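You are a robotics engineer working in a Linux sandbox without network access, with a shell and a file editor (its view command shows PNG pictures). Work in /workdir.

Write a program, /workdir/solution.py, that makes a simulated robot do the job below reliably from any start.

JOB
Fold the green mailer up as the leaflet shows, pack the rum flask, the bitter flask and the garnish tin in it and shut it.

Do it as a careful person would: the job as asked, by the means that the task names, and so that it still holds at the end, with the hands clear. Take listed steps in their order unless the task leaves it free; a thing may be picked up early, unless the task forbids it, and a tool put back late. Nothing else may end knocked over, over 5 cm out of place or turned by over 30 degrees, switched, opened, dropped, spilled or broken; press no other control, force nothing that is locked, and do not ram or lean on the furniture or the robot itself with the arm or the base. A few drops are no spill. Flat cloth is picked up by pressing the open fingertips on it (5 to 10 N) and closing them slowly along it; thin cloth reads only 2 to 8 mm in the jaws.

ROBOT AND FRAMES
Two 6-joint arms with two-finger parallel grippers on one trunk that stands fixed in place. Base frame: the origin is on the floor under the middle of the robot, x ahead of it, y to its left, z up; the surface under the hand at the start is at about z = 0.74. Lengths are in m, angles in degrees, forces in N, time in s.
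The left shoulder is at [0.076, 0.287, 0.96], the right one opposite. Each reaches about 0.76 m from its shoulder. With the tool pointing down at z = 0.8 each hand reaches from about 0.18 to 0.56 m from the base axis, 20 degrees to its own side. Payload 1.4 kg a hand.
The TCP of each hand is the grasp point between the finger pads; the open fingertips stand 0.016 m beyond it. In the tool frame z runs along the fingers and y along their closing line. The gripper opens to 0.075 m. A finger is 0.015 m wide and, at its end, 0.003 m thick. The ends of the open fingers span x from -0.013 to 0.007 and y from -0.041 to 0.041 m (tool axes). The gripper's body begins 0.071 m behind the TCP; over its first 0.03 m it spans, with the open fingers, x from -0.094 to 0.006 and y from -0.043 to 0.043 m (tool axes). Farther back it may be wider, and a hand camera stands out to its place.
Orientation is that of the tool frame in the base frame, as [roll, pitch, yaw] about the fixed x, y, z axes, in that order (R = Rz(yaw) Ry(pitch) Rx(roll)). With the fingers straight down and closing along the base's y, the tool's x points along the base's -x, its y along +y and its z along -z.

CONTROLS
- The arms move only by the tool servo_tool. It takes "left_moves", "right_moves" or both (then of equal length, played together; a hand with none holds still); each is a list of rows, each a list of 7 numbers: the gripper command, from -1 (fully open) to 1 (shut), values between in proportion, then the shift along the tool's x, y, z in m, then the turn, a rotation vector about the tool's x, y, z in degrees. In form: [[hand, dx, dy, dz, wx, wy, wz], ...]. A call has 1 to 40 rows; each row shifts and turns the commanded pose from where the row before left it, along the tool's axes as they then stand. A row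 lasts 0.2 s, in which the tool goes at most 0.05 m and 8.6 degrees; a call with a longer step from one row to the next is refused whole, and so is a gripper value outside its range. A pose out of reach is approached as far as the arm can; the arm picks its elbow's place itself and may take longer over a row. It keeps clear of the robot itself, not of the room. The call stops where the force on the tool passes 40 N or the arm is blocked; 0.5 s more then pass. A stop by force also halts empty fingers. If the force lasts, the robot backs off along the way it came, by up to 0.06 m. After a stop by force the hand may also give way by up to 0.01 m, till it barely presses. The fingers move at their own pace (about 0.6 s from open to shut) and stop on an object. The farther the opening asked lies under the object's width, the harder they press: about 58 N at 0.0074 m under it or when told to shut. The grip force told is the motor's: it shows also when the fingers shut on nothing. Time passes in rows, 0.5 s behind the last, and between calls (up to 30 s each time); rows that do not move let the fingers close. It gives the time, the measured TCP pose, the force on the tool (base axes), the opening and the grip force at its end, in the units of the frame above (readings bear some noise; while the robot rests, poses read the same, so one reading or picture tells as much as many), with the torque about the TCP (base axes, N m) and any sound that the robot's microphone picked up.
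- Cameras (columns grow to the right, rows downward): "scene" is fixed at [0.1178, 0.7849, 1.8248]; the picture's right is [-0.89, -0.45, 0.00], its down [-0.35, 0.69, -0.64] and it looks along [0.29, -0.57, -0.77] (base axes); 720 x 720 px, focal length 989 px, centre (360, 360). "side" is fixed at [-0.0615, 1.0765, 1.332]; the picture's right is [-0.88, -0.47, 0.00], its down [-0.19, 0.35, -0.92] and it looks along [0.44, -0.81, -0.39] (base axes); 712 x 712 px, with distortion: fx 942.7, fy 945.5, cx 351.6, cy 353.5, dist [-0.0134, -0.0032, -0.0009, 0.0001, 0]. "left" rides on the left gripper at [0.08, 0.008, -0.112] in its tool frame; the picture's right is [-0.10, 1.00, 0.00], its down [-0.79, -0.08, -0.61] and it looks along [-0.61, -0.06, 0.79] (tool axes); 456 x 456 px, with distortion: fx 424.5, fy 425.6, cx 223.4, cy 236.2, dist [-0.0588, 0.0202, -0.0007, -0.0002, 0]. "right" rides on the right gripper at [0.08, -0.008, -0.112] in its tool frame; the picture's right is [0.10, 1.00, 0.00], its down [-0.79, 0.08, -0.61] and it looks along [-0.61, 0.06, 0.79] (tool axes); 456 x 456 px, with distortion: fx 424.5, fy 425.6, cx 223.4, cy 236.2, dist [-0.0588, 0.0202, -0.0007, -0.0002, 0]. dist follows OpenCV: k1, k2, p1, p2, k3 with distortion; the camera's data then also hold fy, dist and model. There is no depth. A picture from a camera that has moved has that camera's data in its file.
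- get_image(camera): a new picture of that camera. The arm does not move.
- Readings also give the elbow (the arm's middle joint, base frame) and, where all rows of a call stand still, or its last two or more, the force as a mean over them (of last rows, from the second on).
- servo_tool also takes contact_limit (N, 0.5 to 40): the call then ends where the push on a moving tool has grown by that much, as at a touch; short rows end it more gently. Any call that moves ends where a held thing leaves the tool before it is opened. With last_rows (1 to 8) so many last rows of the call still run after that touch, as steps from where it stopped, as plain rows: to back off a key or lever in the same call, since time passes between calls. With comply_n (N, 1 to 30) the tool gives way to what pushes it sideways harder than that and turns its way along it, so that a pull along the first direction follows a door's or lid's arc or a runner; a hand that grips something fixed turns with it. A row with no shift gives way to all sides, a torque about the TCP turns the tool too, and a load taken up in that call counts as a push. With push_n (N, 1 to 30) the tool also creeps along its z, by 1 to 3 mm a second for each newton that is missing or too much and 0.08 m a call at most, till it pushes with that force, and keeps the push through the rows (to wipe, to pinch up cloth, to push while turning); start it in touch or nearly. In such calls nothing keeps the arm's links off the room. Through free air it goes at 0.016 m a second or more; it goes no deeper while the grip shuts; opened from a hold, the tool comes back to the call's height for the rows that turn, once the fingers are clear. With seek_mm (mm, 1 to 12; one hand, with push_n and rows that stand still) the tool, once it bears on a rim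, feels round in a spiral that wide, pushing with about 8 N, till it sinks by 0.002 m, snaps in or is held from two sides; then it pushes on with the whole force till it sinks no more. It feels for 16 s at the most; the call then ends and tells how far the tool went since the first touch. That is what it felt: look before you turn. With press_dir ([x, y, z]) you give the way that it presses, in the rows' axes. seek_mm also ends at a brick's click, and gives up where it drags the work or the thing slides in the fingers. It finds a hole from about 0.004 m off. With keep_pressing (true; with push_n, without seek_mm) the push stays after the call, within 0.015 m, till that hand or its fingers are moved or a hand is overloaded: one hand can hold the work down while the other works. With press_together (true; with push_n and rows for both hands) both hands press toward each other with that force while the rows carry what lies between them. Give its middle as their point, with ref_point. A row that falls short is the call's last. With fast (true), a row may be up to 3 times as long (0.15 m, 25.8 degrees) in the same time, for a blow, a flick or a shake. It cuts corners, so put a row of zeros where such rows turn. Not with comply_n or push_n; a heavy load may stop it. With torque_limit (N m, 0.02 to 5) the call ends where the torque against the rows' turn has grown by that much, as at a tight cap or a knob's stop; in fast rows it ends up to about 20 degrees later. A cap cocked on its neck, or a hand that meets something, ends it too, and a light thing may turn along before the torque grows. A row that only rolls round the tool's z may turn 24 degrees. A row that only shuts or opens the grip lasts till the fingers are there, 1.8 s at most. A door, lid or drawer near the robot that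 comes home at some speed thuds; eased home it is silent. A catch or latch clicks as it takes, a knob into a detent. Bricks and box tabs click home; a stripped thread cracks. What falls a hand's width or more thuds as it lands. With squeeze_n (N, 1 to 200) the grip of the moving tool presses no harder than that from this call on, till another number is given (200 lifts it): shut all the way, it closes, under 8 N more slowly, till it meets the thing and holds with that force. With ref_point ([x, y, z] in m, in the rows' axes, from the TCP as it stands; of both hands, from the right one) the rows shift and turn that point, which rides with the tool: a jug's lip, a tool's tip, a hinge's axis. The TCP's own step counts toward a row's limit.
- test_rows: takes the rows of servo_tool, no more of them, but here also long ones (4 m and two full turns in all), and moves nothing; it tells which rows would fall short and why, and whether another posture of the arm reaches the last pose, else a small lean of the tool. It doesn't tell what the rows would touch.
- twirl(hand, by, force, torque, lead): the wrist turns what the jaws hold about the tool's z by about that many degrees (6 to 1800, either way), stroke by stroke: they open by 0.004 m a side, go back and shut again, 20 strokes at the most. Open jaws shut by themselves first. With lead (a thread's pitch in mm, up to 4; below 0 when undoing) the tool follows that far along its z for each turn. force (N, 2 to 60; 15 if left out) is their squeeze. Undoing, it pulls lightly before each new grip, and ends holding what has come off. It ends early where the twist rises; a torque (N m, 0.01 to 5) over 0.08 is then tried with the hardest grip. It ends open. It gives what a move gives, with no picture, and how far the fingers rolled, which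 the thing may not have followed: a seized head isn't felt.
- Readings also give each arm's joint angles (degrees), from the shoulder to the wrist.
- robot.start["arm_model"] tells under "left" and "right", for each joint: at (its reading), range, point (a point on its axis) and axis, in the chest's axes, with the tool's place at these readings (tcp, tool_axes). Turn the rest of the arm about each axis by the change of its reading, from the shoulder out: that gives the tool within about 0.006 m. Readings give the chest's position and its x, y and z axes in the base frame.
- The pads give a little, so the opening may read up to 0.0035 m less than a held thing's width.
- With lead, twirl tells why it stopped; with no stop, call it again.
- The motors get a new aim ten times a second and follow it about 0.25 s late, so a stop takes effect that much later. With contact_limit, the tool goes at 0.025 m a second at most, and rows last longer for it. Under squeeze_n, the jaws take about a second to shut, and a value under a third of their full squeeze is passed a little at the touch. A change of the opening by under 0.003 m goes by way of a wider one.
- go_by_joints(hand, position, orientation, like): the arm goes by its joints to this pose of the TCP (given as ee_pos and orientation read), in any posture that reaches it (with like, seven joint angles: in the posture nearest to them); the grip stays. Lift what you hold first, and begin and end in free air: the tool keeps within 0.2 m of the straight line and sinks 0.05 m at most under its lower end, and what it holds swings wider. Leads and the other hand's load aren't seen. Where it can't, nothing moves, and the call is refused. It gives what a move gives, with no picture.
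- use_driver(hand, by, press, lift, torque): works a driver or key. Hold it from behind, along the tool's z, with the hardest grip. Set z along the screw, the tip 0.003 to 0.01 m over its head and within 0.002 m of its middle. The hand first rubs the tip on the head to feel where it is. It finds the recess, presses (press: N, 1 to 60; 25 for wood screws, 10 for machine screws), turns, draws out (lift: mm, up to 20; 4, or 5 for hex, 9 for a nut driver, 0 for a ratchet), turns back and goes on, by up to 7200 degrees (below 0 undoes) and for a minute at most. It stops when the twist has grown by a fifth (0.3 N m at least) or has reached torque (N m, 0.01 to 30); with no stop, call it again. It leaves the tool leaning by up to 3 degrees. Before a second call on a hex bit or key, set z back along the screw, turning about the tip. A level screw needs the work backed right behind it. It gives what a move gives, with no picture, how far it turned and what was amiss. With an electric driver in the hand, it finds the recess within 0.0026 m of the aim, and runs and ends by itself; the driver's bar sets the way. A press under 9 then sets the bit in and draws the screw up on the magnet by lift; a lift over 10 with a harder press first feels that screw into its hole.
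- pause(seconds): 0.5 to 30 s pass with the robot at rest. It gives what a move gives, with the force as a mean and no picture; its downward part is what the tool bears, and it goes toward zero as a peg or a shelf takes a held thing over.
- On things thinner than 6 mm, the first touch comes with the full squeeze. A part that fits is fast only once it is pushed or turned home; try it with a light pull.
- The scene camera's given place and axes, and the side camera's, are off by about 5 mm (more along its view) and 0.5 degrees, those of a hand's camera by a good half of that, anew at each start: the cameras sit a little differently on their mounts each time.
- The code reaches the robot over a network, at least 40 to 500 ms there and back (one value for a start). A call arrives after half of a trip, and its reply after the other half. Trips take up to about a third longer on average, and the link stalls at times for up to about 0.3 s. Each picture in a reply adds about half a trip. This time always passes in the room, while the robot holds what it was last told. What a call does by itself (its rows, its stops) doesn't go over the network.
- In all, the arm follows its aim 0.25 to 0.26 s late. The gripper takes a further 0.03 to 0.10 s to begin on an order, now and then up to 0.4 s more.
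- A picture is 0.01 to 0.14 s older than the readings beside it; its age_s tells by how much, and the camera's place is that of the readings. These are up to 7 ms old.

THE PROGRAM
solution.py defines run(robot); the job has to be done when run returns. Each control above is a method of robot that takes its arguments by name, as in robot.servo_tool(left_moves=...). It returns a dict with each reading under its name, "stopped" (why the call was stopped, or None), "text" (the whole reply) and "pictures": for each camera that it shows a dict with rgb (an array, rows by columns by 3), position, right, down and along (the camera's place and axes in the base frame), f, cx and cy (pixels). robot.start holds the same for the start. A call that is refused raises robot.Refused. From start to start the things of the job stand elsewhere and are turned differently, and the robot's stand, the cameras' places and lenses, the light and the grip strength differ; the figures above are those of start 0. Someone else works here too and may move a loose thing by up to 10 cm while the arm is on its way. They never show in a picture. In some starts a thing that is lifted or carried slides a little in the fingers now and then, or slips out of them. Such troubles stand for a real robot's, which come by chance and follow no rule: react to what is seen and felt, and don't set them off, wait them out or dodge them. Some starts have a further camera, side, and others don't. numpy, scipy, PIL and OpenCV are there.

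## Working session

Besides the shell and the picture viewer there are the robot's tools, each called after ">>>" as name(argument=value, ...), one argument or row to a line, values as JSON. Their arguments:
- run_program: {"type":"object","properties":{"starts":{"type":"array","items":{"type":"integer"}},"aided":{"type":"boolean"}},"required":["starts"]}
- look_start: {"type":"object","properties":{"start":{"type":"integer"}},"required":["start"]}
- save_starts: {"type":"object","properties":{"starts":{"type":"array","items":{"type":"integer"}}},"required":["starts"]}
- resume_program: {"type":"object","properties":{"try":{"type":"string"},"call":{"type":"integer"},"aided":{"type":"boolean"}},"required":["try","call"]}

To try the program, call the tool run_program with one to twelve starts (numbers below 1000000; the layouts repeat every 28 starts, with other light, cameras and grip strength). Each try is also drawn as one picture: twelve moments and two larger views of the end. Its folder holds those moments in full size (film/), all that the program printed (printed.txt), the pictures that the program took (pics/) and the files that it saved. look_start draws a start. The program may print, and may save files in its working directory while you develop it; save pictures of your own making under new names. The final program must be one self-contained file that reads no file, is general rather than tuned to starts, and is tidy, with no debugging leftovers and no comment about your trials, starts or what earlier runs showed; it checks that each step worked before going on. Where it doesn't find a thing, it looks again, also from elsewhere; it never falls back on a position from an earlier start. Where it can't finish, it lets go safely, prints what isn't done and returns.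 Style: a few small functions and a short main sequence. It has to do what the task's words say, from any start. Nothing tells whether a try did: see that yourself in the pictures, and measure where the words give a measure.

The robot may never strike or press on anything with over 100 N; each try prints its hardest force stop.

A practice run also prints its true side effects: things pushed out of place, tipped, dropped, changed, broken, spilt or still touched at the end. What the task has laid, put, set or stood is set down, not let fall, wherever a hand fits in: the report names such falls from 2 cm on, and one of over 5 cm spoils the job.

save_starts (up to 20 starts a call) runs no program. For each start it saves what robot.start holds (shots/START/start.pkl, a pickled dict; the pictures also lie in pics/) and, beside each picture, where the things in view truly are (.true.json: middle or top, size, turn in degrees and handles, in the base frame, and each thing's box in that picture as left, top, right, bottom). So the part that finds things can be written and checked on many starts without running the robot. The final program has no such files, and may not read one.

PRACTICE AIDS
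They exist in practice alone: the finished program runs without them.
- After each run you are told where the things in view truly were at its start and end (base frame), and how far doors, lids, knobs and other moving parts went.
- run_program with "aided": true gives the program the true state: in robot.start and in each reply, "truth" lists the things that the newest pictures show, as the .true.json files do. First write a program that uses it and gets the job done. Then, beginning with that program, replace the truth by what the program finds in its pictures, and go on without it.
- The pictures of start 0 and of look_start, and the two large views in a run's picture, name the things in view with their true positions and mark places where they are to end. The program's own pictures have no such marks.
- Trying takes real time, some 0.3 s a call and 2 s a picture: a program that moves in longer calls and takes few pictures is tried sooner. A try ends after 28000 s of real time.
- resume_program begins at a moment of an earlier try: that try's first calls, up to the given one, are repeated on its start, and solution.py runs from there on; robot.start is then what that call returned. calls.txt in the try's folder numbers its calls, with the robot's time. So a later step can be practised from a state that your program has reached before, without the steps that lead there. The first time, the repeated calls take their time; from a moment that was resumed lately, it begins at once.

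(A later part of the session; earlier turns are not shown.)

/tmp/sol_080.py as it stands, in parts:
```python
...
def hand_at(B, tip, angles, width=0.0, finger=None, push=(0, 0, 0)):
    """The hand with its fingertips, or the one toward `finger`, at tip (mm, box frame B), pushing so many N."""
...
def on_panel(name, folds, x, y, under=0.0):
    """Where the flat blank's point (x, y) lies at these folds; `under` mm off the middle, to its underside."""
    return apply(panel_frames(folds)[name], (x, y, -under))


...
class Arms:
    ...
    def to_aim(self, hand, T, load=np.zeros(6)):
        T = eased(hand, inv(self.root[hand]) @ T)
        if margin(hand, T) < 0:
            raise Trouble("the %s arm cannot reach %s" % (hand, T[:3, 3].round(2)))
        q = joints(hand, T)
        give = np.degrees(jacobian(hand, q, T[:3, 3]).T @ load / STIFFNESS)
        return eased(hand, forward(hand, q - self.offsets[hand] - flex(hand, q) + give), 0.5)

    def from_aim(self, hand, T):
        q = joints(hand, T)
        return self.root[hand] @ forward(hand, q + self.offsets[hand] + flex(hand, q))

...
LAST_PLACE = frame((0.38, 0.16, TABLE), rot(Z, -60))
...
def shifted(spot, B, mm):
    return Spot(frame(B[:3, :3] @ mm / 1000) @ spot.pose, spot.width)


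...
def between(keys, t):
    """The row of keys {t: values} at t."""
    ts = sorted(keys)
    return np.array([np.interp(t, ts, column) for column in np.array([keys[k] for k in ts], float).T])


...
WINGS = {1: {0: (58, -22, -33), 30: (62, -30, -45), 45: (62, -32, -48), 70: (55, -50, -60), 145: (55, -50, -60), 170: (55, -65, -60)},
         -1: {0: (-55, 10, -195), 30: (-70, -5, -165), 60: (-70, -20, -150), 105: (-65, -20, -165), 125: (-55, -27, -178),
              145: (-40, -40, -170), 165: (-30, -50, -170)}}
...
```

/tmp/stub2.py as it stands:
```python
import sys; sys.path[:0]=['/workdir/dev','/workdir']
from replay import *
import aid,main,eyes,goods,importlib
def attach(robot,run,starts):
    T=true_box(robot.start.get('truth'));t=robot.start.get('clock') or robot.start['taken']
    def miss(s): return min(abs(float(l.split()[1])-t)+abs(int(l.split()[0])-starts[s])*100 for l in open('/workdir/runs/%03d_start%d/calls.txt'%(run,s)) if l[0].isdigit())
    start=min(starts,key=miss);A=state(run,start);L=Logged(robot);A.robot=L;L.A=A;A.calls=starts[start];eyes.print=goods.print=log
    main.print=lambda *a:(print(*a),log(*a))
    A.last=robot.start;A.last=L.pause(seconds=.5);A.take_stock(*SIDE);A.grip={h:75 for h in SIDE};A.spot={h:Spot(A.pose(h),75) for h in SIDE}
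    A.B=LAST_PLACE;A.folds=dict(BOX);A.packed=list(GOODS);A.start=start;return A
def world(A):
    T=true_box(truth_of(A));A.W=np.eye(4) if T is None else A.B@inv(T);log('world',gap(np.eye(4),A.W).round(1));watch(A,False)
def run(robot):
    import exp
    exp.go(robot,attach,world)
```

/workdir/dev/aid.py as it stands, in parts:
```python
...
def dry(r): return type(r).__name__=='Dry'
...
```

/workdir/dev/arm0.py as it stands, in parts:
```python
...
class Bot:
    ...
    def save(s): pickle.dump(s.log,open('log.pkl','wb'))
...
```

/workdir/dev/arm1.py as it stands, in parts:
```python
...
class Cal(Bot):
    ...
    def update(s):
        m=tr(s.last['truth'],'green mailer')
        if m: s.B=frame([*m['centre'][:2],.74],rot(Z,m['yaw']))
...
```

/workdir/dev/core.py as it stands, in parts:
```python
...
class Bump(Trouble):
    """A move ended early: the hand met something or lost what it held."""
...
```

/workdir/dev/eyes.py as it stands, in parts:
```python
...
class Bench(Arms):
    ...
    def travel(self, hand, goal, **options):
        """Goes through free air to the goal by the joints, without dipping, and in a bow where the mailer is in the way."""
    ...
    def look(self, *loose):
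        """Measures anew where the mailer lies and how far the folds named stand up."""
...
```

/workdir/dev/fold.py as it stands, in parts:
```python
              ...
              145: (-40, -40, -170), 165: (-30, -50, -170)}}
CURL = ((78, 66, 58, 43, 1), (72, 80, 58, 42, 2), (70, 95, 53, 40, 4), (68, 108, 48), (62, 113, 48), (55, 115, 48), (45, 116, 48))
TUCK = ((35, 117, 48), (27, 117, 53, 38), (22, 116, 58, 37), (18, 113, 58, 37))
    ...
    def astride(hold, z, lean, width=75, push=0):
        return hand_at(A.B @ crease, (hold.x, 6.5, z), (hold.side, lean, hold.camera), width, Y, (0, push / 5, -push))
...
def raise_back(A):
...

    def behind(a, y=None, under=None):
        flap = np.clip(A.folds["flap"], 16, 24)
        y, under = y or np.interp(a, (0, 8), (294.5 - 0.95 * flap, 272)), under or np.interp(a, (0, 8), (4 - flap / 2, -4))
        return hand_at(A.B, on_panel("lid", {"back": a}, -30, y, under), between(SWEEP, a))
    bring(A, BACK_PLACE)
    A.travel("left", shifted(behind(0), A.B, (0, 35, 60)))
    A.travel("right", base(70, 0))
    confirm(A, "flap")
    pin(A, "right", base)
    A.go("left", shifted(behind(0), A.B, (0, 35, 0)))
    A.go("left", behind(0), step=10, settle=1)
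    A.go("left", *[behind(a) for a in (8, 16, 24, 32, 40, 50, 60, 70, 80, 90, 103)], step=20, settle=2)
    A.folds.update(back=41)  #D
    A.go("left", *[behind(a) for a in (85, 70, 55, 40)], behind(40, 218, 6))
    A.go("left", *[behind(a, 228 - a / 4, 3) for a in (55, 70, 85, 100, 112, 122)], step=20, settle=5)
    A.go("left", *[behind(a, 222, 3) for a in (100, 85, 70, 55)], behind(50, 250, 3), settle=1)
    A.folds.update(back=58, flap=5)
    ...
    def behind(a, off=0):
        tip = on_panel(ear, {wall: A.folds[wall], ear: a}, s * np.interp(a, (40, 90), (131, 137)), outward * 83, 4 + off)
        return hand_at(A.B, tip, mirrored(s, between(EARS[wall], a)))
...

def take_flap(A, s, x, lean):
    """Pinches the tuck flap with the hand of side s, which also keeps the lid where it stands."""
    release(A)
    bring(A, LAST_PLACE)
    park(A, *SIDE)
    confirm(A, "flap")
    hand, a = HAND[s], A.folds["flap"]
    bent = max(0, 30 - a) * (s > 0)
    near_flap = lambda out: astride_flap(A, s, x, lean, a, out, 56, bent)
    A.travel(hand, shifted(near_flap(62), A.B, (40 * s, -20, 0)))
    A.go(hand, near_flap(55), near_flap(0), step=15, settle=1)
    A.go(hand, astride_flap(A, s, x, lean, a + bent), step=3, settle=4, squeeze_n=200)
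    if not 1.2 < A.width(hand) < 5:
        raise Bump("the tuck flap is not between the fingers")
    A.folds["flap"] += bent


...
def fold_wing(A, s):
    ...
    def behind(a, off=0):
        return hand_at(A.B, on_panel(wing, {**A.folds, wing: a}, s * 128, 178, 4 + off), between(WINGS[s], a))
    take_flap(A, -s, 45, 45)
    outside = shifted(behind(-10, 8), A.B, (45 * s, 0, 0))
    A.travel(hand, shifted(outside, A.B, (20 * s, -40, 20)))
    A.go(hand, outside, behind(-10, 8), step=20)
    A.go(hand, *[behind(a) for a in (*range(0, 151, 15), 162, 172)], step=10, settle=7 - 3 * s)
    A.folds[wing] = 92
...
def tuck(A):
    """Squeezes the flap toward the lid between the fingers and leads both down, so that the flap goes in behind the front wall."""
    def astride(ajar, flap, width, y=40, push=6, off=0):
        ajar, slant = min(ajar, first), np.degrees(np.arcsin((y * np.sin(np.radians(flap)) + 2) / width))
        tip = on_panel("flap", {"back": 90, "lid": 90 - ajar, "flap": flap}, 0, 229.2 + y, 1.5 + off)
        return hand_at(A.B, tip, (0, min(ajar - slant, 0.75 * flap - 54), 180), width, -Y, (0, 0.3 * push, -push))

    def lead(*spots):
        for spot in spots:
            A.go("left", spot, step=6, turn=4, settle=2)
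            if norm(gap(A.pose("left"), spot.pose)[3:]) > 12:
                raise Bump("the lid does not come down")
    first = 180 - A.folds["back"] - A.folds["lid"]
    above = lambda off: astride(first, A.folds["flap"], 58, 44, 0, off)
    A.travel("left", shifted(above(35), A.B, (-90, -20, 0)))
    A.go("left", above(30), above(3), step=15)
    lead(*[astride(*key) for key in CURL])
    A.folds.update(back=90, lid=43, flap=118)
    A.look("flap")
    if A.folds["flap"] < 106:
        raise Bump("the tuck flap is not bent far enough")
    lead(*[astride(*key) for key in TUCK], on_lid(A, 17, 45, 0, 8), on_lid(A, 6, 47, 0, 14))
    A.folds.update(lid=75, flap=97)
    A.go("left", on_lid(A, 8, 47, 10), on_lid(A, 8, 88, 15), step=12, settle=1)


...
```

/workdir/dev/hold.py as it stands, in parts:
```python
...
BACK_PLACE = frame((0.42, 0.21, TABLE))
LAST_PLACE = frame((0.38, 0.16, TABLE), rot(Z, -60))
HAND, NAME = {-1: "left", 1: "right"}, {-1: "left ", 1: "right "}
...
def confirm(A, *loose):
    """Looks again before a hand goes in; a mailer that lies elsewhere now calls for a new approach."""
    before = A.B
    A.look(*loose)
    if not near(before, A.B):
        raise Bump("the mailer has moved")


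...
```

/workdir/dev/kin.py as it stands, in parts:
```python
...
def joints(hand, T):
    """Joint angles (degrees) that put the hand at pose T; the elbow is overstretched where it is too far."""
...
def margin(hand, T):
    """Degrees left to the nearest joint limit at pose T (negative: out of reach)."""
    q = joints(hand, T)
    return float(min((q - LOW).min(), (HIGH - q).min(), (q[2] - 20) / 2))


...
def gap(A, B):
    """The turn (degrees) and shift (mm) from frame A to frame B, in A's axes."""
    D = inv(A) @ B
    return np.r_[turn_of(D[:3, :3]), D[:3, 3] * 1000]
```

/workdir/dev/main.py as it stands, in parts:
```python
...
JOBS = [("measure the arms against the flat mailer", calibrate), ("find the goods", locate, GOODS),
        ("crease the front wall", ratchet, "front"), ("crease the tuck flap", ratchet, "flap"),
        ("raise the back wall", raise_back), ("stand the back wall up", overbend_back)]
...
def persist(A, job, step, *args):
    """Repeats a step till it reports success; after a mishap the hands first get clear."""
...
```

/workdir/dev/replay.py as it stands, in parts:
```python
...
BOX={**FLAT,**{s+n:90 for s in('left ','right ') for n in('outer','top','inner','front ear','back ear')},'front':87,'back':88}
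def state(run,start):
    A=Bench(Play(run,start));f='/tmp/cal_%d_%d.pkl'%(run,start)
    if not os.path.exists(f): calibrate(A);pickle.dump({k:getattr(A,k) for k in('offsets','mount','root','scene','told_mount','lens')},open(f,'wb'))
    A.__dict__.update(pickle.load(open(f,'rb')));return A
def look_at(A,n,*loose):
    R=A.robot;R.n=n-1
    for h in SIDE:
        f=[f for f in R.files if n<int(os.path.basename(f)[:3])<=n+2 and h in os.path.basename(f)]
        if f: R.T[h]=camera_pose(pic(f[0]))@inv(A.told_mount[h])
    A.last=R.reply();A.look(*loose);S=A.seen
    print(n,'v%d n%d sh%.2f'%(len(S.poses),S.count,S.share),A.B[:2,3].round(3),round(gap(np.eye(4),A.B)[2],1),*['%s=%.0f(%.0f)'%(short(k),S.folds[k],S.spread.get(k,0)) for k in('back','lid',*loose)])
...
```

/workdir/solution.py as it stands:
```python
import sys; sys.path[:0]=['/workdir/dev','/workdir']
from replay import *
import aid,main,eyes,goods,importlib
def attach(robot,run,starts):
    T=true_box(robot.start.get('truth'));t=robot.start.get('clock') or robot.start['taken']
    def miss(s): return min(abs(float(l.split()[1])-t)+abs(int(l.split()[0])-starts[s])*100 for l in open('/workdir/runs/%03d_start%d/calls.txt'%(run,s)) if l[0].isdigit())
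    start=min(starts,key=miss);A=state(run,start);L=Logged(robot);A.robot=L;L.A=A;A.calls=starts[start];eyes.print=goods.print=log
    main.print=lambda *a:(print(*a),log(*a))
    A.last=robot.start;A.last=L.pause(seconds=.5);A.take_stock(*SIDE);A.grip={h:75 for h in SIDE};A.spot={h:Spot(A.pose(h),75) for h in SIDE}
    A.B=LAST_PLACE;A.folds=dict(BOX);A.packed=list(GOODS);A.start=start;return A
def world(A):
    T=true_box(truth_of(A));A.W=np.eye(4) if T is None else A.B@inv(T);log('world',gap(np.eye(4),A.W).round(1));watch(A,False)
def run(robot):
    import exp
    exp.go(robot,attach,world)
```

```bash
cd /workdir; cp /tmp/sol_080.py solution.py; cut -c1-200 runs/083_start229/log.txt; python3 - <<'E'
import glob
from PIL import Image
fs=['runs/082_start233/pics/533_scene.png','runs/082_start233/pics/534_right.png']+sorted(glob.glob('runs/083_start229/pics/*.png'))[-3:]
S=Image.new('RGB',(1500,1000))
for i,f in enumerate(fs):
    im=Image.open(f).convert('RGB')
    if i==0: im=im.crop((280,60,660,440))
    S.paste(im.resize((500,500)).point(lambda v:255*(v/255)**0.6),(500*(i%3),500*(i//3)))
S.save('/tmp/a.png')
E
cat > /tmp/t.py <<'E'
import sys;sys.path[:0]=['/workdir/dev','/workdir']
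from replay import *
for st in (233,244,229):
  A=state(80,st);A.B=LAST_PLACE;A.folds=dict(BOX)
  for a,off,dx in ((-10,8,45),(-10,8,20),(-10,8,0),(-30,10,45),(-30,10,0),(0,0,0),(15,0,0),(30,0,0),(60,0,0),(120,0,0),(172,0,0)):
    sp=shifted(hand_at(A.B,on_panel('right wing',{**A.folds,'right wing':a},128,178,4+off),between(WINGS[1],a)),A.B,(dx,0,0))
    T=A.to_aim('right',sp.pose);print(st,a,off,dx,joints('right',T).round(0),round(margin('right',T),1),gap(sp.pose,A.from_aim('right',T)).round(0))
E
python3 /tmp/t.py; cat dev/srch.py | head -60; grep -n "LIMIT\|RANGE" dev/kin.py
```

```text
world [ 0.   0.   0.8  5.4 -4.2  0. ]
  look shut:327 v3 n554 sh0.94 err[0.5 0.2 0.0] bk:86>86(1)/88 lid:4>4(1)/1 flap:48>48(1)/49
#519 tuck:312 l[-89 54 238]e[1 -3 -1]F[-3 -2 -2]w57.8 bk=88 flap=49 lfrE=90 lbkE=90 lwing=91 louter=90 ltop=93 linner=87 rwing=93 
#520 tuck:313 l[-1 56 216]e[-1 1 0]F[4 3 2]w57.8 lid=2 rbkE=90 rtop=92 rinner=87 
#521 lead:307 l[0 24 186]e[0 3 2]F[-2 -1 1]w58.0 fr=88 bk=90 lid=12 flap=67 
#522 lead:307 l[0 11 163]e[0 1 1]F[-2 -3 2]w57.9 bk=91 lid=16 flap=80 router=90 
#523 lead:307 l[0 10 143]e[0 2 -1]F[-5 -5 2]w56.4 flap=98 
#524 lead:307 l[1 19 133]e[1 11 -4]F[2 2 2]w48.7 lid=2 flap=128 box[1 -8 1|-1 0 0] 
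#525 lead:307 l[1 13 125]e[1 10 -3]F[2 3 3]w48.1 lid=8 flap=130 box[1 -8 1|0 0 0] 
#526 lead:307 l[1 8 118]e[1 12 -1]F[1 3 4]w48.2 lid=13 box[1 -8 1|0 0 0] 
#527 lead:307 l[1 4 109]e[1 15 2]F[2 4 5]w48.5 lid=18 box[1 -8 1|0 0 0] 
the lid does not come down
233 -10 8 45 [ 24.  69.  34.  49.  31. -59.] 6.9 [ 5. -1.  3.  0.  2.  0.]
233 -10 8 20 [ 27.  68.  34.  48.  31. -57.] 7.2 [ 4. -1.  2.  0.  1.  0.]
233 -10 8 0 [ 29.  70.  32.  48.  32. -56.] 6.0 [ 3. -0.  2.  0.  1.  0.]
233 -30 10 45 [ 25.  72.  28.  48.  32. -54.] 4.0 [ 6. -1.  4.  0.  2.  0.]
233 -30 10 0 [ 30.  69.  33.  41.  34. -50.] 6.5 [ 5. -1.  3.  0.  2.  0.]
233 0 0 0 [ 28.  69.  33.  53.  30. -62.] 6.6 [-0.  0.  0.  0.  0.  0.]
233 15 0 0 [ 28.  61.  49.  41.  28. -58.] 14.7 [-0.  0.  0.  0.  0.  0.]
233 30 0 0 [ 27.  57.  60.  32.  26. -52.] 20.0 [-0.  0.  0.  0.  0.  0.]
233 60 0 0 [ 29.  44.  87.   1.  31. -38.] 28.8 [-0.  0.  0.  0.  0.  0.]
233 120 0 0 [ 35.  40.  98. -18.  38. -27.] 36.1 [-0.  0.  0.  0.  0.  0.]
233 172 0 0 [ 38.  45. 101. -41.  42. -27.] 39.5 [-0.  0.  0.  0.  0. -0.]
244 -10 8 45 [ 24.  72.  26.  59.  31. -60.] 3.1 [ 4. -1.  2.  0.  1.  0.]
244 -10 8 20 [ 26.  72.  27.  56.  31. -59.] 3.7 [ 3. -0.  2.  0.  1.  0.]
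244 -10 8 0 [ 28.  74.  24.  57.  31. -58.] 2.0 [ 1. -0.  1.  0.  0.  0.]
244 -30 10 45 [ 25.  70.  31.  49.  32. -53.] 5.4 [ 6. -1.  4.  0.  2.  0.]
244 -30 10 0 [ 29.  73.  27.  49.  33. -50.] 3.5 [ 4. -1.  2.  0.  1.  0.]
244 0 0 0 [ 28.  68.  35.  55.  31. -61.] 7.7 [-0.  0.  0.  0.  0.  0.]
244 15 0 0 [ 27.  61.  51.  44.  28. -56.] 15.3 [-0.  0.  0.  0.  0.  0.]
244 30 0 0 [ 27.  56.  61.  34.  26. -51.] 20.5 [-0.  0.  0.  0.  0.  0.]
244 60 0 0 [ 29.  44.  88.   3.  31. -36.] 29.1 [-0.  0.  0.  0.  0.  0.]
244 120 0 0 [ 34.  40.  98. -16.  38. -25.] 36.3 [-0.  0.  0.  0.  0.  0.]
244 172 0 0 [ 37.  44. 101. -39.  42. -25.] 39.8 [-0.  0.  0.  0.  0. -0.]
229 -10 8 45 [ 24.  70.  32.  55.  32. -58.] 6.2 [ 5. -1.  3.  0.  1.  0.]
229 -10 8 20 [ 27.  69.  33.  53.  33. -56.] 6.6 [ 4. -1.  2.  0.  1.  0.]
229 -10 8 0 [ 29.  71.  31.  53.  33. -55.] 5.4 [ 3. -0.  1.  0.  1.  0.]
229 -30 10 45 [ 25.  73.  26.  53.  33. -53.] 3.1 [ 6. -1.  4.  0.  2.  0.]
229 -30 10 0 [ 30.  70.  32.  46.  35. -49.] 6.1 [ 5. -1.  3.  0.  1.  0.]
229 0 0 0 [ 28.  70.  32.  58.  32. -62.] 6.0 [-0.  0.  0.  0.  0.  0.]
229 15 0 0 [ 28.  62.  49.  46.  29. -57.] 14.4 [-0.  0.  0.  0.  0.  0.]
229 30 0 0 [ 27.  57.  60.  37.  27. -52.] 19.8 [-0.  0.  0.  0.  0.  0.]
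229 60 0 0 [ 29.  44.  87.   5.  32. -37.] 30.0 [-0.  0.  0.  0.  0.  0.]
229 120 0 0 [ 35.  41.  98. -14.  39. -26.] 37.2 [-0.  0.  0.  0.  0. -0.]
229 172 0 0 [ 38.  45. 101. -37.  43. -26.] 40.5 [-0.  0.  0.  0.  0. -0.]
from chk import *
from core import *
import itertools
def box_at(x,y,yaw=-90): return frame((x,y,TABLE),rot(Z,yaw))
def _pts(poly,s=2.5):
    poly=np.array(poly,float);lo,hi=poly.min(0),poly.max(0)
    g=np.stack(np.meshgrid(np.arange(lo[0],hi[0],s),np.arange(lo[1],hi[1],s)),-1).reshape(-1,2);g=np.c_[g,0*g[:,0]]
    e=np.vstack([a+(b-a)*np.linspace(0,1,int(np.linalg.norm(b-a)/1.5)+2)[:,None] for a,b in zip(poly,np.roll(poly,-1,0))])
    return np.vstack([g[pdist(g,poly)<-1.39],np.c_[e,0*e[:,0]]])
PP={n:_pts(p[3]) for n,p in PANELS.items()}
def tree(folds,names):
    F=panel_frames(folds);return cKDTree(np.vstack([apply(F[n],PP[n]) for n in names]),balanced_tree=False,compact_nodes=False)
def rate(h,Bs,tip,ang,w,finger,trees,others,touch,items=False):
    """least slack (mm / deg) of one pose, with its name"""
    out=[]
    for B in Bs:
        T=hand_at(B,tip,ang,w,finger).pose;m=margin(h,T);out.append((m,'joint'))
        if m<0: return (m-60,'joint')
        L=links(h,joints(h,T));out.append((trunk(np.vstack([apply(T,BODY[h]),L[:330]])),'trunk'))
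    T=hand_at(np.eye(4),tip,ang,w,finger).pose;f=fingers(w/1000);d=16-f[:,2]*1000
    f=apply(T,f)*1000;b=apply(T,BODY[h])*1000;L=apply(np.linalg.inv(B),L)*1000;allp=np.vstack([b,L])
    out.append((allp[:,2].min()-5,'table'));out.append(((f[:,2]+12-d*.25)[d>8].min(),'ftable'))
    if items: 
        k=allp[:,0]>items
        if k.any(): out.append((allp[k,2].min()-32,'items'))
    if min(out)[0]<0: return (min(out)[0]-30,min(out)[1])
    out.append((trees[0].query(allp,distance_upper_bound=30)[0].min()-4,'body'))
    if trees[1] is not None: out.append((trees[1].query(f,distance_upper_bound=30)[0].min()*1.5,'finger'))
    for Fi,poly,sg in trees[2]:
        p=apply(Fi,f);k=(pdist(p*[1,1,0],poly)<-1.39)&(d>touch)
        if k.any(): out.append(((-sg*p[k,2]-1.4)[:].min()*2+8,'touch'))
    if others is not None: out.append((others.query(np.vstack([allp,f]),distance_upper_bound=50)[0].min()-12,'hand'))
    return min(out)
def prep(h,Bs,wp,other):
    names=list(PANELS);t=wp.get('on',[]);fo=wp['folds']
    trees=[tree(fo,names),tree(fo,[n for n in names if n not in t and n not in wp.get('skip',[])]),[(np.linalg.inv(panel_frames(fo)[n]),PANELS[n][3],wp.get('sign',1)) for n in t]]
    o=wp.get('other',other)
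    if o is not None:
        B=Bs[-1];o=cKDTree(apply(np.linalg.inv(B),np.vstack(list(cloud(OTHER[h],hand_at(B,*o).pose,o[2] if len(o)>2 else 0).values())))*1000)
    return trees,o
def check(h,Bs,wps,angs,other=None,touch=8,items=False):
    for wp,a in zip(wps,angs):
        trees,o=prep(h,Bs,wp,other);r=rate(h,Bs,wp['tip'],a,wp.get('w',0),wp.get('finger'),trees,o,touch,items)
        print('  ',np.round(wp['tip']),a,'%.0f %s'%r,[joints(h,hand_at(B,wp['tip'],a,wp.get('w',0),wp.get('finger')).pose).round().astype(int).tolist() if r[1]=='joint' and r[0]>-149 else '' for B in Bs])
def search(h,Bs,wps,rights,backs,cams,other=None,touch=8,items=False,cap=14,smooth=.02):
    G=np.array(list(itertools.product(rights,backs,cams)),float);Rq=Rotation.from_matrix([attitude(*g) for g in G]).as_quat()
    D=np.degrees(2*np.arccos(np.clip(abs(Rq@Rq.T),0,1)));C=smooth*D+(D/30)**2*smooth*30;cost=None;back=[]
    for wp in wps:
        trees,o=prep(h,Bs,wp,other)
        s=np.array([rate(h,Bs,wp['tip'],g,wp.get('w',0),wp.get('finger'),trees,o,touch,items)[0] for g in G])
        c=(np.maximum(cap-s,0)/5)**2
        if cost is None: cost=c
        else: M=cost[:,None]+C;back.append(M.argmin(0));cost=M.min(0)+c
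    k=[cost.argmin()]
    for b in back[::-1]: k.append(b[k[-1]])
    angs=[tuple(int(v) for v in G[i]) for i in k[::-1]];check(h,Bs,wps,angs,other,touch,items);return angs
```

View /tmp/a.png

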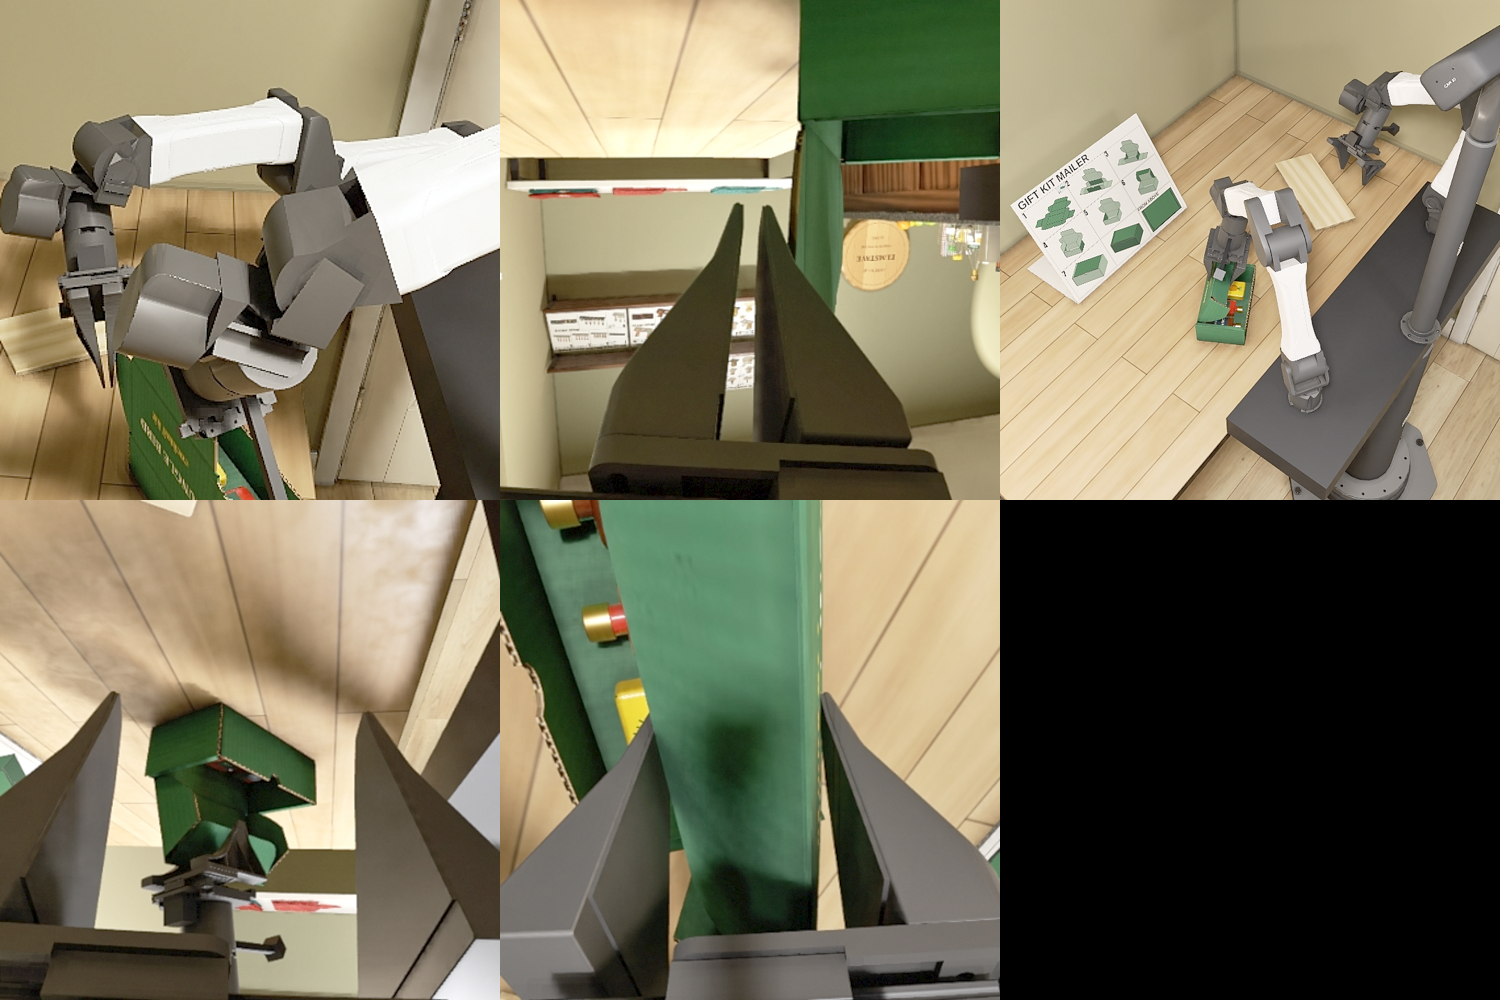

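```bash
cd /workdir; cp -r dev /tmp/dev_bak_1630; python3 - <<'E'
import re
p='dev/fold.py';s=open(p).read()
s=s.replace("CURL = ((78, 66, 58, 43, 1), (72, 80, 58, 42, 2), (70, 95, 53, 40, 4), (68, 108, 48), (62, 113, 48), (55, 115, 48), (45, 116, 48))",
"CURL = ((78, 66, 58, 43, 1), (72, 80, 58, 42, 2), (69, 95, 53, 40, 3), (65, 107, 48, 39, 3), (60, 112, 48, 40, 4),\n        (54, 115, 48, 40, 5), (45, 116, 48))")
s=s.replace('''    confirm(A, "flap")
    hand, a = HAND[s], A.folds["flap"]''','''    confirm(A, "flap", *loose)
    hand, a = HAND[s], A.folds["flap"]''').replace("def take_flap(A, s, x, lean):","def take_flap(A, s, x, lean, *loose):")
s=s.replace('''        return hand_at(A.B, on_panel(wing, {**A.folds, wing: a}, s * 128, 178, 4 + off), between(WINGS[s], a))
    take_flap(A, -s, 45, 45)
    outside = shifted(behind(-10, 8), A.B, (45 * s, 0, 0))
    A.travel(hand, shifted(outside, A.B, (20 * s, -40, 20)))
    A.go(hand, outside, behind(-10, 8), step=20)
''','''        tip = on_panel(wing, {**A.folds, wing: a}, s * 128, 178, 4 + off)
        spots = [hand_at(A.B, tip, between(WINGS[s], a) - Y * lean) for lean in range(24 if s > 0 else 1)]
        return max(spots, key=lambda spot: min(12, margin(hand, inv(A.root[hand]) @ spot.pose)))
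    take_flap(A, -s, 45, 45, wing)
    first = behind(np.clip(A.folds[wing], -25, 0) - 10, 9)
    outside = shifted(first, A.B, (45 * s, 0, 0))
    A.travel(hand, shifted(outside, A.B, (20 * s, -40, 20)))
    A.go(hand, outside, first, step=15)
''')
s=s.replace('''        ajar, slant = min(ajar, first), np.degrees(np.arcsin((y * np.sin(np.radians(flap)) + 2) / width))''','''        slant = np.degrees(np.arcsin((y * np.sin(np.radians(flap)) + 2) / width))''')
s=s.replace('''    lead(*[astride(*key) for key in CURL])
    A.folds.update(back=90, lid=43, flap=118)
    A.look("flap")
    if A.folds["flap"] < 106:
        raise Bump("the tuck flap is not bent far enough")
''','''    lead(*[astride(min(ajar, max(first - min(88 - ajar, 20), 40)), *key) for ajar, *key in CURL])
    A.folds.update(back=90, lid=44, flap=114)
    A.look("flap")
    if A.folds["flap"] < 106 or A.folds["back"] + A.folds["lid"] < 120:
        raise Bump("the tuck flap is not held as it should be")
''')
open(p,'w').write(s)
p='dev/hold.py';s=open(p).read();s=s.replace("rot(Z, -60))","rot(Z, -63))");open(p,'w').write(s)
E
cat > dev/exp.py <<'E'
from replay import *
import main,fold
def go(robot,attach,world):
    A=attach(robot,80,{233:463,229:509})
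    if A.start==233:
        A.look('flap');world(A)
        for j in JOBS[15:]: persist(A,*j)
    else:
        A.folds.update({'flap':50,'left wing':90,'right wing':90});A.look('flap');world(A)
        keep=fold.TUCK
        class Once:
            def __iter__(s): fold.TUCK=keep;raise Bump('forced')
        fold.TUCK=Once();persist(A,*JOBS[18])
E
cat > /tmp/t.py <<'E'
import sys;sys.path[:0]=['/workdir/dev','/workdir']
from replay import *
A=state(80,229);A.B=LAST_PLACE;A.folds={**BOX,'flap':50,'left wing':90,'right wing':90}
look_at(A,544,'flap');A.robot.w['left']=48
for n in (556,580,632):
    A.folds.update(back=90,lid=43,flap=118);look_at(A,n,'flap')
E
(timeout 40 python3 /tmp/t.py &  timeout 40 python3 -c "
import sys;sys.path[:0]=['/workdir/dev','/workdir']
import dry,inspect;print(inspect.getsource(dry.dry_run)[-900:])"; wait); cp /tmp/stub2.py solution.py
```

```text
s%d/%d/%d'%(h.hand[0],h.x,h.side,h.camera)) if abs(h.x)<40 else 0;pinch(A,h,f)
    def let2(A):
        if not A.hold: return
        release(A)
        A.B=A.B@frame(Y*(13 if A.folds['back']<15 else 5*(A.folds['right outer']<45))/1000*(sys._getframe(1).f_code.co_name=='bring'))
        if jitter is not None and any(np.allclose(A.B,G) for G in(BACK_PLACE,LAST_PLACE,side_place(A,1),side_place(A,-1))): A.B=A.B@nudge(np.array([0,0,jitter[2],jitter[0],jitter[1],0.]))
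    packm.stow,packm.pull,hold.pinch,hold.release=stow2,pull2,pinch2,let2
    park(A,'right');park(A,'left');R.out={};loc(A,GOODS)
    try:
        for job in JOBS[2:last]:
            if job[1] is packm.pack: A.packed+=[n for n in GOODS if n not in R.items]
            ok=job[1](A,*job[2:])
            if not ok: notes.append('NOT OK '+job[0])
    except Trouble as e: notes.append('TROUBLE %s %s'%(job[0],e))
    return R,notes

544 v3 n552 sh0.93 [0.394 0.162] -59.9 bk=86(1) lid=3(1) flap=48(1)
556 v3 n483 sh0.86 [0.391 0.16 ] -60.0 bk=94(1) lid=29(1) flap=123(5)
580 v3 n491 sh0.85 [0.39  0.161] -60.0 bk=93(1) lid=40(1) flap=119(1)
632 v3 n481 sh0.95 [0.384 0.155] -60.6 bk=92(1) lid=61(1) flap=80(1)
```

>>> resume_program(
  try="080_start229",
  call=509,
  aided=true,
)

```text
start 229: the program crashed; ended at 1381 s after 132 calls; force stops 0; side effects: none; picture: runs/084_start229/film.png
truly, at the start (base frame, m): green mailer middle [0.351, 0.167, 0.741], turned -86.0 degrees; rum flask middle [0.523, -0.368, 0.76], turned 149.0 degrees; green mailer inside top [0.355, 0.167, 0.743], turned -86.0 degrees; bitter flask middle [0.444, -0.321, 0.76], turned 145.0 degrees; garnish tin middle [0.365, -0.274, 0.759], turned 152.0 degrees; green mailer right outer wall middle [0.359, 0.037, 0.741], turned to -0.0 degrees (shut 90.0, open 0.0); green mailer right front ear middle [0.272, 0.041, 0.741], turned to -0.0 degrees (shut 90.0, open 0.0); green mailer right wall top middle [0.362, 0.002, 0.741], turned to 0.0 degrees (shut 90.0, open 0.0); green mailer front wall middle [0.263, 0.161, 0.741], turned to 0.0 degrees (shut 90.0, open 0.0); green mailer right inner wall middle [0.364, -0.032, 0.741], turned to 0.0 degrees (shut 90.0,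 open 0.0); green mailer right back ear middle [0.445, 0.053, 0.741], turned to 0.0 degrees (shut 90.0, open 0.0); green mailer back wall middle [0.439, 0.172, 0.741], turned to -0.0 degrees (shut 90.0, open 0.0); green mailer right lid wing middle [0.533, 0.068, 0.741], turned to 0.0 degrees (shut 90.0, open 0.0); green mailer left front ear middle [0.257, 0.281, 0.741], turned to -0.0 degrees (shut 90.0, open 0.0); green mailer left outer wall middle [0.343, 0.297, 0.741], turned to -0.0 degrees (shut 90.0, open 0.0); green mailer lid middle [0.525, 0.178, 0.741], turned to -0.0 degrees (shut 90.0, open 0.0)
truly, at the end (base frame, m): green mailer middle [0.379, 0.153, 0.741], turned -60.0 degrees; rum flask middle [0.354, 0.204, 0.753], turned 121.0 degrees; bitter flask middle [0.381, 0.159, 0.753], turned 119.0 degrees; garnish tin middle [0.412, 0.108, 0.752], turned 118.0 degrees; goods board middle [0.445, -0.321, 0.745], turned 59.0 degrees; green mailer left wall top middle [0.332, 0.235, 0.804], turned to 92.6 degrees (shut 90.0, open 0.0); green mailer left lid wing middle [0.334, 0.226, 0.819], turned to 91.1 degrees (shut 90.0, open 0.0); green mailer left outer wall middle [0.33, 0.238, 0.773], turned to 89.6 degrees (shut 90.0, open 0.0); green mailer left inner wall middle [0.334, 0.232, 0.773], turned to 86.8 degrees (shut 90.0, open 0.0); green mailer left front ear middle [0.302, 0.218, 0.774], turned to 89.5 degrees (shut 90.0, open 0.0); green mailer lid middle [0.389, 0.158, 0.837], turned to 52.0 degrees (shut 90.0, open 0.0); green mailer right front ear middle [0.397, 0.053, 0.774], turned to 89.5 degrees (shut 90.0, open 0.0); green mailer tuck flap middle [0.332, 0.126, 0.852], turned to 76.9 degrees (shut 90.0, open 0.0); green mailer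 right lid wing middle [0.419, 0.077, 0.819], turned to 92.6 degrees (shut 90.0, open 0.0); green mailer right wall top middle [0.427, 0.07, 0.804], turned to 91.8 degrees (shut 90.0, open 0.0); green mailer back wall middle [0.428, 0.181, 0.773], turned to 91.2 degrees (shut 90.0, open 0.0)
truly, parts that move: green mailer right outer wall turns from 90 (shut) to 0 (open) degrees: -0 at the start, -0 to 89.6 on the way, 89.6 at the end; green mailer right front ear turns from 90 (shut) to 0 (open) degrees: -0 at the start, -0 to 89.5 on the way, 89.5 at the end; green mailer right wall top turns from 90 (shut) to 0 (open) degrees: 0 at the start, 0 to 92 on the way, 91.8 at the end; green mailer front wall turns from 90 (shut) to 0 (open) degrees: 0 at the start, 0 to 87.6 on the way, 84.6 at the end; green mailer right inner wall turns from 90 (shut) to 0 (open) degrees: 0 at the start, 0 to 87.5 on the way, 87.5 at the end; green mailer right back ear turns from 90 (shut) to 0 (open) degrees: 0 at the start, 0 to 0 on the way, 0 at the end; green mailer back wall turns from 90 (shut) to 0 (open) degrees: -0 at the start, -0 to 91.2 on the way, 91.2 at the end; green mailer right lid wing turns from 90 (shut) to 0 (open) degrees: 0 at the start, 0 to 92.9 on the way, 92.6 at the end
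While trying to shut the lid: forced.
While trying to shut the lid: the lid does not come down.
While trying to shut the lid: the tuck flap is not held as it should be.
While trying to shut the lid: the tuck flap is not held as it should be.
Traceback (most recent call last):
  File "solution.py", line 15, in run
    exp.go(robot,attach,world)
    ~~~~~~^^^^^^^^^^^^^^^^^^^^
  File "/workdir/dev/exp.py", line 13, in go
    fold.TUCK=Once();persist(A,*JOBS[18])
                     ~~~~~~~^^^^^^^^^^^^^
  File "/workdir/dev/main.py", line 35, in persist
    raise Trouble("could not " + job)
core.Trouble: could not shut the lid
```

```bash
cd /workdir; d=$(ls -d runs/08*_start229 | tail -n 1); cut -c1-170 $d/log.txt; (timeout 280 python3 dev/dry.py 15 12 > /tmp/dry.txt 2>&1 &)
```

```text
world [ 0.   0.   0.5  4.2 -2.6  0. ]
  look shut:331 v3 n551 sh0.95 err[0.4 0.3 0.0] bk:86>86(1)/88 lid:3>3(1)/1 flap:48>48(1)/49
#519 tuck:316 l[-89 54 239]e[1 -3 0]F[-3 -1 -2]w57.8 fr=88 bk=88 flap=49 lwing=91 louter=90 ltop=93 linner=87 rwing=93 rtop=92 rinner=87 
#520 tuck:317 l[0 56 216]e[0 0 0]F[4 3 1]w57.8 lid=2 router=90 
#521 lead:311 l[0 25 186]e[0 4 2]F[-3 -1 2]w57.8 bk=90 lid=11 flap=67 
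#522 lead:311 l[0 12 163]e[0 2 1]F[0 -1 2]w57.8 lid=16 flap=81 
#523 lead:311 l[-1 7 144]e[-1 1 1]F[-5 -5 1]w56.4 lid=19 flap=94 
#524 lead:311 l[-1 5 134]e[-1 1 0]F[6 3 4]w51.6 lid=21 flap=108 
#525 lead:311 l[-1 4 126]e[-1 4 -1]F[2 2 5]w45.9 lid=25 flap=121 
#526 lead:311 l[0 2 118]e[0 7 -1]F[0 0 3]w47.7 flap=128 box[0 -4 1|0 0 0] 
#527 lead:311 l[0 -5 108]e[0 7 0]F[2 2 3]w47.7 lid=34 flap=129 box[0 -4 1|0 0 0] 
  look tuck:320 v3 n483 sh0.84 err[-0.1 2.1 -0.1] bk:90>94(1)/91 lid:44>32(1)/34 flap:114>122(5)/129
While trying to shut the lid: forced.
#531 get_clear:20 l[-1 -1 109]e[-1 3 1]F[-1 0 0]w67.5 lid=22 flap=96 
#532 get_clear:21 l[1 -8 198]e[0 2 0]F[-3 0 -2]w67.7 lid=17 flap=76 box[0 -3 0|0 0 0] 
#533 get_clear:20 r[321 -294 184]e[0 0 0]F[1 1 0]w75.0 box[0 -3 0|0 0 0] 
#534 get_clear:21 r[338 -312 267]e[0 0 -1]F[-2 -1 -2]w75.0 box[0 -3 0|0 0 0] 
#535  l[-518 -79 184]e[0 0 0]F[2 0 -1]w75.0 rfrE=90 
#536  r[321 -295 185]e[-1 0 0]F[1 0 1]w75.0 box[0 -3 0|0 0 0] 
  look  v2 n546 sh0.77 err[-0.8 2.0 -0.4] fr:87>89(1)/88 bk:94>95(1)/? lid:32>12(1)/? flap:122>78(2)/76
  look shut:331 v2 n550 sh0.76 err[-0.7 1.9 -0.5] bk:95>95(1)/? lid:12>12(1)/? flap:78>79(2)/76
#541 tuck:316 l[-89 -14 200]e[1 0 1]F[-3 -2 0]w58.3 
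#542 tuck:317 l[0 10 168]e[0 1 2]F[0 -1 1]w58.3 
#543 lead:311 l[0 -5 164]e[0 2 0]F[0 1 0]w58.3 lid=21 
#544 lead:311 l[0 -10 139]e[0 3 1]F[-3 -2 1]w58.1 lid=26 flap=90 
#545 lead:311 l[1 -8 127]e[1 4 0]F[1 1 3]w53.0 flap=110 box[1 -5 1|0 0 0] 
#546 lead:311 l[0 -6 123]e[0 4 1]F[-4 -2 0]w46.1 lid=29 flap=120 box[1 -6 0|0 0 0] 
#547 lead:311 l[0 -3 120]e[0 4 1]F[0 -1 4]w47.5 flap=123 box[1 -6 1|0 0 0] 
#548 lead:311 l[0 -1 117]e[0 5 0]F[-2 -2 3]w47.4 flap=126 box[1 -6 0|0 0 0] 
#549 lead:311 l[0 -7 107]e[0 5 0]F[2 1 5]w47.7 lid=36 flap=128 box[1 -6 0|0 0 0] 
  look tuck:320 v3 n466 sh0.84 err[-1.3 2.2 0.1] bk:90>93(1)/91 lid:44>35(1)/36 flap:114>121(2)/128
#553 lead:311 l[1 -12 96]e[1 5 1]F[-2 1 3]w47.6 lid=47 
#554 lead:311 l[0 -9 85]e[0 8 1]F[-4 -1 4]w52.6 lid=52 flap=131 box[1 -4 1|0 0 0] 
#555 lead:311 l[0 -5 80]e[0 11 3]F[3 0 6]w58.5 lid=49 box[1 -4 1|0 0 0] 
#556 lead:311 l[2 -8 75]e[2 11 4]F[1 2 3]w58.6 lid=53 box[1 -4 1|0 0 0] 
#557 lead:311 l[1 -6 82]e[1 16 3]F[-3 2 8]w73.0 lid=39 flap=121 box[1 -5 1|0 0 0] 
While trying to shut the lid: the lid does not come down.
#558 get_clear:20 l[1 -1 84]e[0 4 2]F[0 1 1]w75.0 lid=35 flap=116 box[1 -5 1|0 0 0] 
#559 get_clear:21 l[2 -8 172]e[1 1 0]F[3 1 -1]w75.0 lid=22 flap=72 box[1 -4 1|0 0 -1] 
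#560 get_clear:20 r[320 -289 185]e[-1 0 0]F[2 1 0]w75.0 box[1 -4 1|0 0 -1] 
#561 get_clear:21 r[339 -307 267]e[0 0 -1]F[-3 -2 -3]w75.0 box[1 -4 1|0 0 -1] 
#562  l[-516 -76 183]e[0 -1 -1]F[-2 0 1]w75.0 
#563  r[323 -289 187]e[0 0 2]F[2 0 2]w75.0 box[1 -5 0|0 0 -1] 
  look  v2 n520 sh0.83 err[-0.6 0.4 -0.5] fr:89>91(1)/87 bk:93>94(1)/? lid:35>18(1)/? flap:121>76(1)/72
  look shut:331 v2 n518 sh0.83 err[-0.7 0.6 -0.5] bk:94>94(1)/? lid:18>18(1)/? flap:76>76(1)/72
#568 tuck:316 l[-89 -25 195]e[1 0 0]F[-4 -2 -2]w57.9 
#569 tuck:317 l[1 1 165]e[1 0 3]F[0 0 0]w57.9 
#570 lead:311 l[1 -14 155]e[1 1 0]F[3 2 0]w57.9 lid=28 
#571 lead:311 l[1 -19 131]e[1 1 1]F[0 -1 1]w57.9 lid=35 flap=84 
#572 lead:311 l[1 -17 120]e[1 1 0]F[2 1 1]w52.9 lid=39 flap=98 
#573 lead:311 l[0 -14 116]e[0 0 0]F[1 1 1]w46.1 lid=42 flap=110 
#574 lead:311 l[0 -12 113]e[0 0 -1]F[0 -2 1]w48.3 flap=112 
#575 lead:311 l[0 -11 111]e[0 -1 -1]F[-2 -3 2]w48.3 flap=115 
#576 lead:311 l[0 -12 105]e[0 0 -2]F[1 0 3]w48.6 lid=45 flap=118 
  look tuck:320 v3 n472 sh0.86 err[-1.3 1.8 0.2] bk:90>92(1)/91 lid:44>45(1)/45 flap:114>119(1)/118
#580 lead:311 l[0 -18 93]e[0 0 -2]F[2 -1 2]w48.6 lid=55 flap=120 
#581 lead:311 l[1 -12 83]e[1 5 0]F[-3 -2 4]w54.9 flap=125 
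#582 lead:311 l[1 -9 77]e[1 7 1]F[1 1 4]w57.4 lid=58 flap=129 box[2 -3 1|0 0 0] 
#583 lead:311 l[2 -10 73]e[2 9 1]F[-2 -1 3]w57.0 lid=61 box[2 -4 1|0 0 0] 
#584 lead:311 l[1 -16 80]e[1 6 0]F[4 2 6]w70.2 lid=63 flap=114 box[2 -4 1|0 0 0] 
#585 lead:311 l[1 -19 73]e[1 7 1]F[0 0 19]w71.2 lid=72 flap=112 box[2 -4 1|0 0 0] 
#586 tuck:325 l[3 -59 93]e[3 5 0]F[1 3 2]w69.6 fr=85 lid=58 flap=87 box[3 -32 1|0 0 0] 
#587 shut:337 l[2 -66 69]e[2 2 3]F[1 -1 13]w69.6 lid=84 flap=43 box[2 -32 1|0 1 0] 
#589 shut:340 l[0 -66 190]e[0 1 -2]F[0 -1 -1]w69.7 lid=52 flap=65 box[3 -32 1|0 0 0] 
#590 shut:341 l[-351 50 184]e[1 0 0]F[-1 2 0]w74.6 box[2 -32 0|0 0 0] 
  look shut:342 v3 n418 sh0.93 err[0.0 -0.8 -0.8] fr:91>99(2)/? bk:92>91(1)/? lid:88>53(1)/52 flap:90>66(2)/65
  look shut:331 v3 n401 sh0.96 err[-0.1 -1.0 -0.8] bk:91>91(1)/? lid:53>52(1)/52 flap:66>67(2)/65
#597 tuck:316 l[-88 -79 144]e[2 0 0]F[0 0 2]w57.6 
#598 tuck:317 l[2 -43 117]e[2 0 0]F[1 -1 2]w57.6 
#599 lead:311 l[1 -37 120]e[1 1 0]F[-3 -1 -1]w57.6 
#600 lead:311 l[2 -32 112]e[2 0 -1]F[1 0 1]w57.6 flap=78 
#601 lead:311 l[2 -27 107]e[2 -1 -2]F[-2 -1 0]w53.2 flap=89 box[0 3 1|0 1 1] 
#602 lead:311 l[2 -22 105]e[2 -1 -1]F[-3 -2 0]w47.7 lid=54 flap=92 box[-1 9 1|0 1 1] 
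#603 lead:311 l[2 -19 101]e[2 -1 -2]F[-3 -3 0]w47.7 lid=56 flap=95 box[0 11 1|0 1 1] 
#604 lead:311 l[2 -16 100]e[2 0 -2]F[-2 -2 1]w47.7 flap=97 box[-1 13 1|0 1 1] 
#605 lead:311 l[1 -15 99]e[1 0 -2]F[2 -2 1]w48.2 lid=58 box[0 13 1|0 1 1] 
  look tuck:320 v3 n466 sh0.95 err[-0.3 0.8 -0.8] !fr:99>99(1)/85 bk:90>92(1)/91 lid:44>57(1)/58 flap:114>97(1)/97
While trying to shut the lid: the tuck flap is not held as it should be.
#609 get_clear:20 l[3 -29 100]e[1 -1 1]F[-1 -1 1]w67.9 lid=56 flap=86 
#610 get_clear:21 l[4 -41 187]e[2 -1 -1]F[5 3 0]w67.9 lid=52 flap=77 
#611 get_clear:20 r[325 -262 186]e[1 0 0]F[-1 0 0]w75.0 
#612 get_clear:21 r[343 -280 269]e[1 0 -1]F[-3 -2 -3]w75.0 
#613  l[-354 66 183]e[1 2 -1]F[0 2 1]w75.1 
#614  r[323 -262 185]e[-1 0 0]F[3 2 1]w75.0 
  look  v3 n508 sh0.88 err[-0.1 -0.9 -0.8] fr:99>99(2)/? bk:92>92(1)/? lid:57>51(1)/52 flap:97>79(1)/77
  look shut:331 v3 n518 sh0.90 err[-0.1 -0.8 -0.8] bk:92>91(1)/? lid:51>52(1)/52 flap:79>78(1)/77
#621 tuck:316 l[-88 -80 135]e[2 0 0]F[1 0 2]w57.8 lfrE=90 
#622 tuck:317 l[2 -39 112]e[2 0 1]F[0 -1 1]w57.8 
#623 lead:311 l[2 -37 119]e[2 1 -1]F[-2 -1 0]w57.8 
#624 lead:311 l[2 -31 112]e[2 1 -1]F[2 1 0]w57.8 
#625 lead:311 l[2 -27 106]e[2 -1 -2]F[-1 0 0]w52.9 lid=54 flap=85 box[0 6 1|0 0 1] 
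#626 lead:311 l[0 -22 104]e[0 -1 -2]F[2 0 0]w47.9 lid=57 flap=87 box[0 12 1|0 0 0] 
#627 lead:311 l[0 -18 102]e[0 0 -2]F[-1 -2 1]w47.9 flap=89 box[0 15 1|0 0 1] 
#628 lead:311 l[1 -16 99]e[1 0 -3]F[2 -1 1]w48.1 lid=59 flap=91 box[0 15 1|0 0 1] 
#629 lead:311 l[1 -16 99]e[1 -1 -3]F[-3 -2 1]w48.1 box[0 15 1|0 0 1] 
  look tuck:320 v3 n444 sh0.94 err[-0.3 0.6 -0.9] !fr:99>98(1)/85 bk:90>92(1)/91 lid:44>59(1)/59 flap:114>91(1)/92
While trying to shut the lid: the tuck flap is not held as it should be.
#633 get_clear:20 l[2 -31 99]e[1 1 0]F[-1 -1 0]w68.1 lid=57 flap=84 
#634 get_clear:21 l[2 -42 187]e[0 0 -1]F[-4 -1 -3]w68.1 lid=52 flap=77 
#635 get_clear:20 r[323 -277 185]e[0 0 0]F[1 0 1]w75.0 
#636 get_clear:21 r[342 -295 267]e[1 0 -1]F[-2 -1 -2]w75.0 
#637  l[-354 53 184]e[0 2 0]F[-1 2 0]w75.0 
#638  r[324 -278 185]e[0 -1 0]F[2 2 2]w75.0 
  look  v3 n515 sh0.90 err[0.0 -1.1 -0.8] fr:99>98(2)/? bk:92>91(1)/91 lid:59>52(1)/52 flap:91>79(1)/77
```

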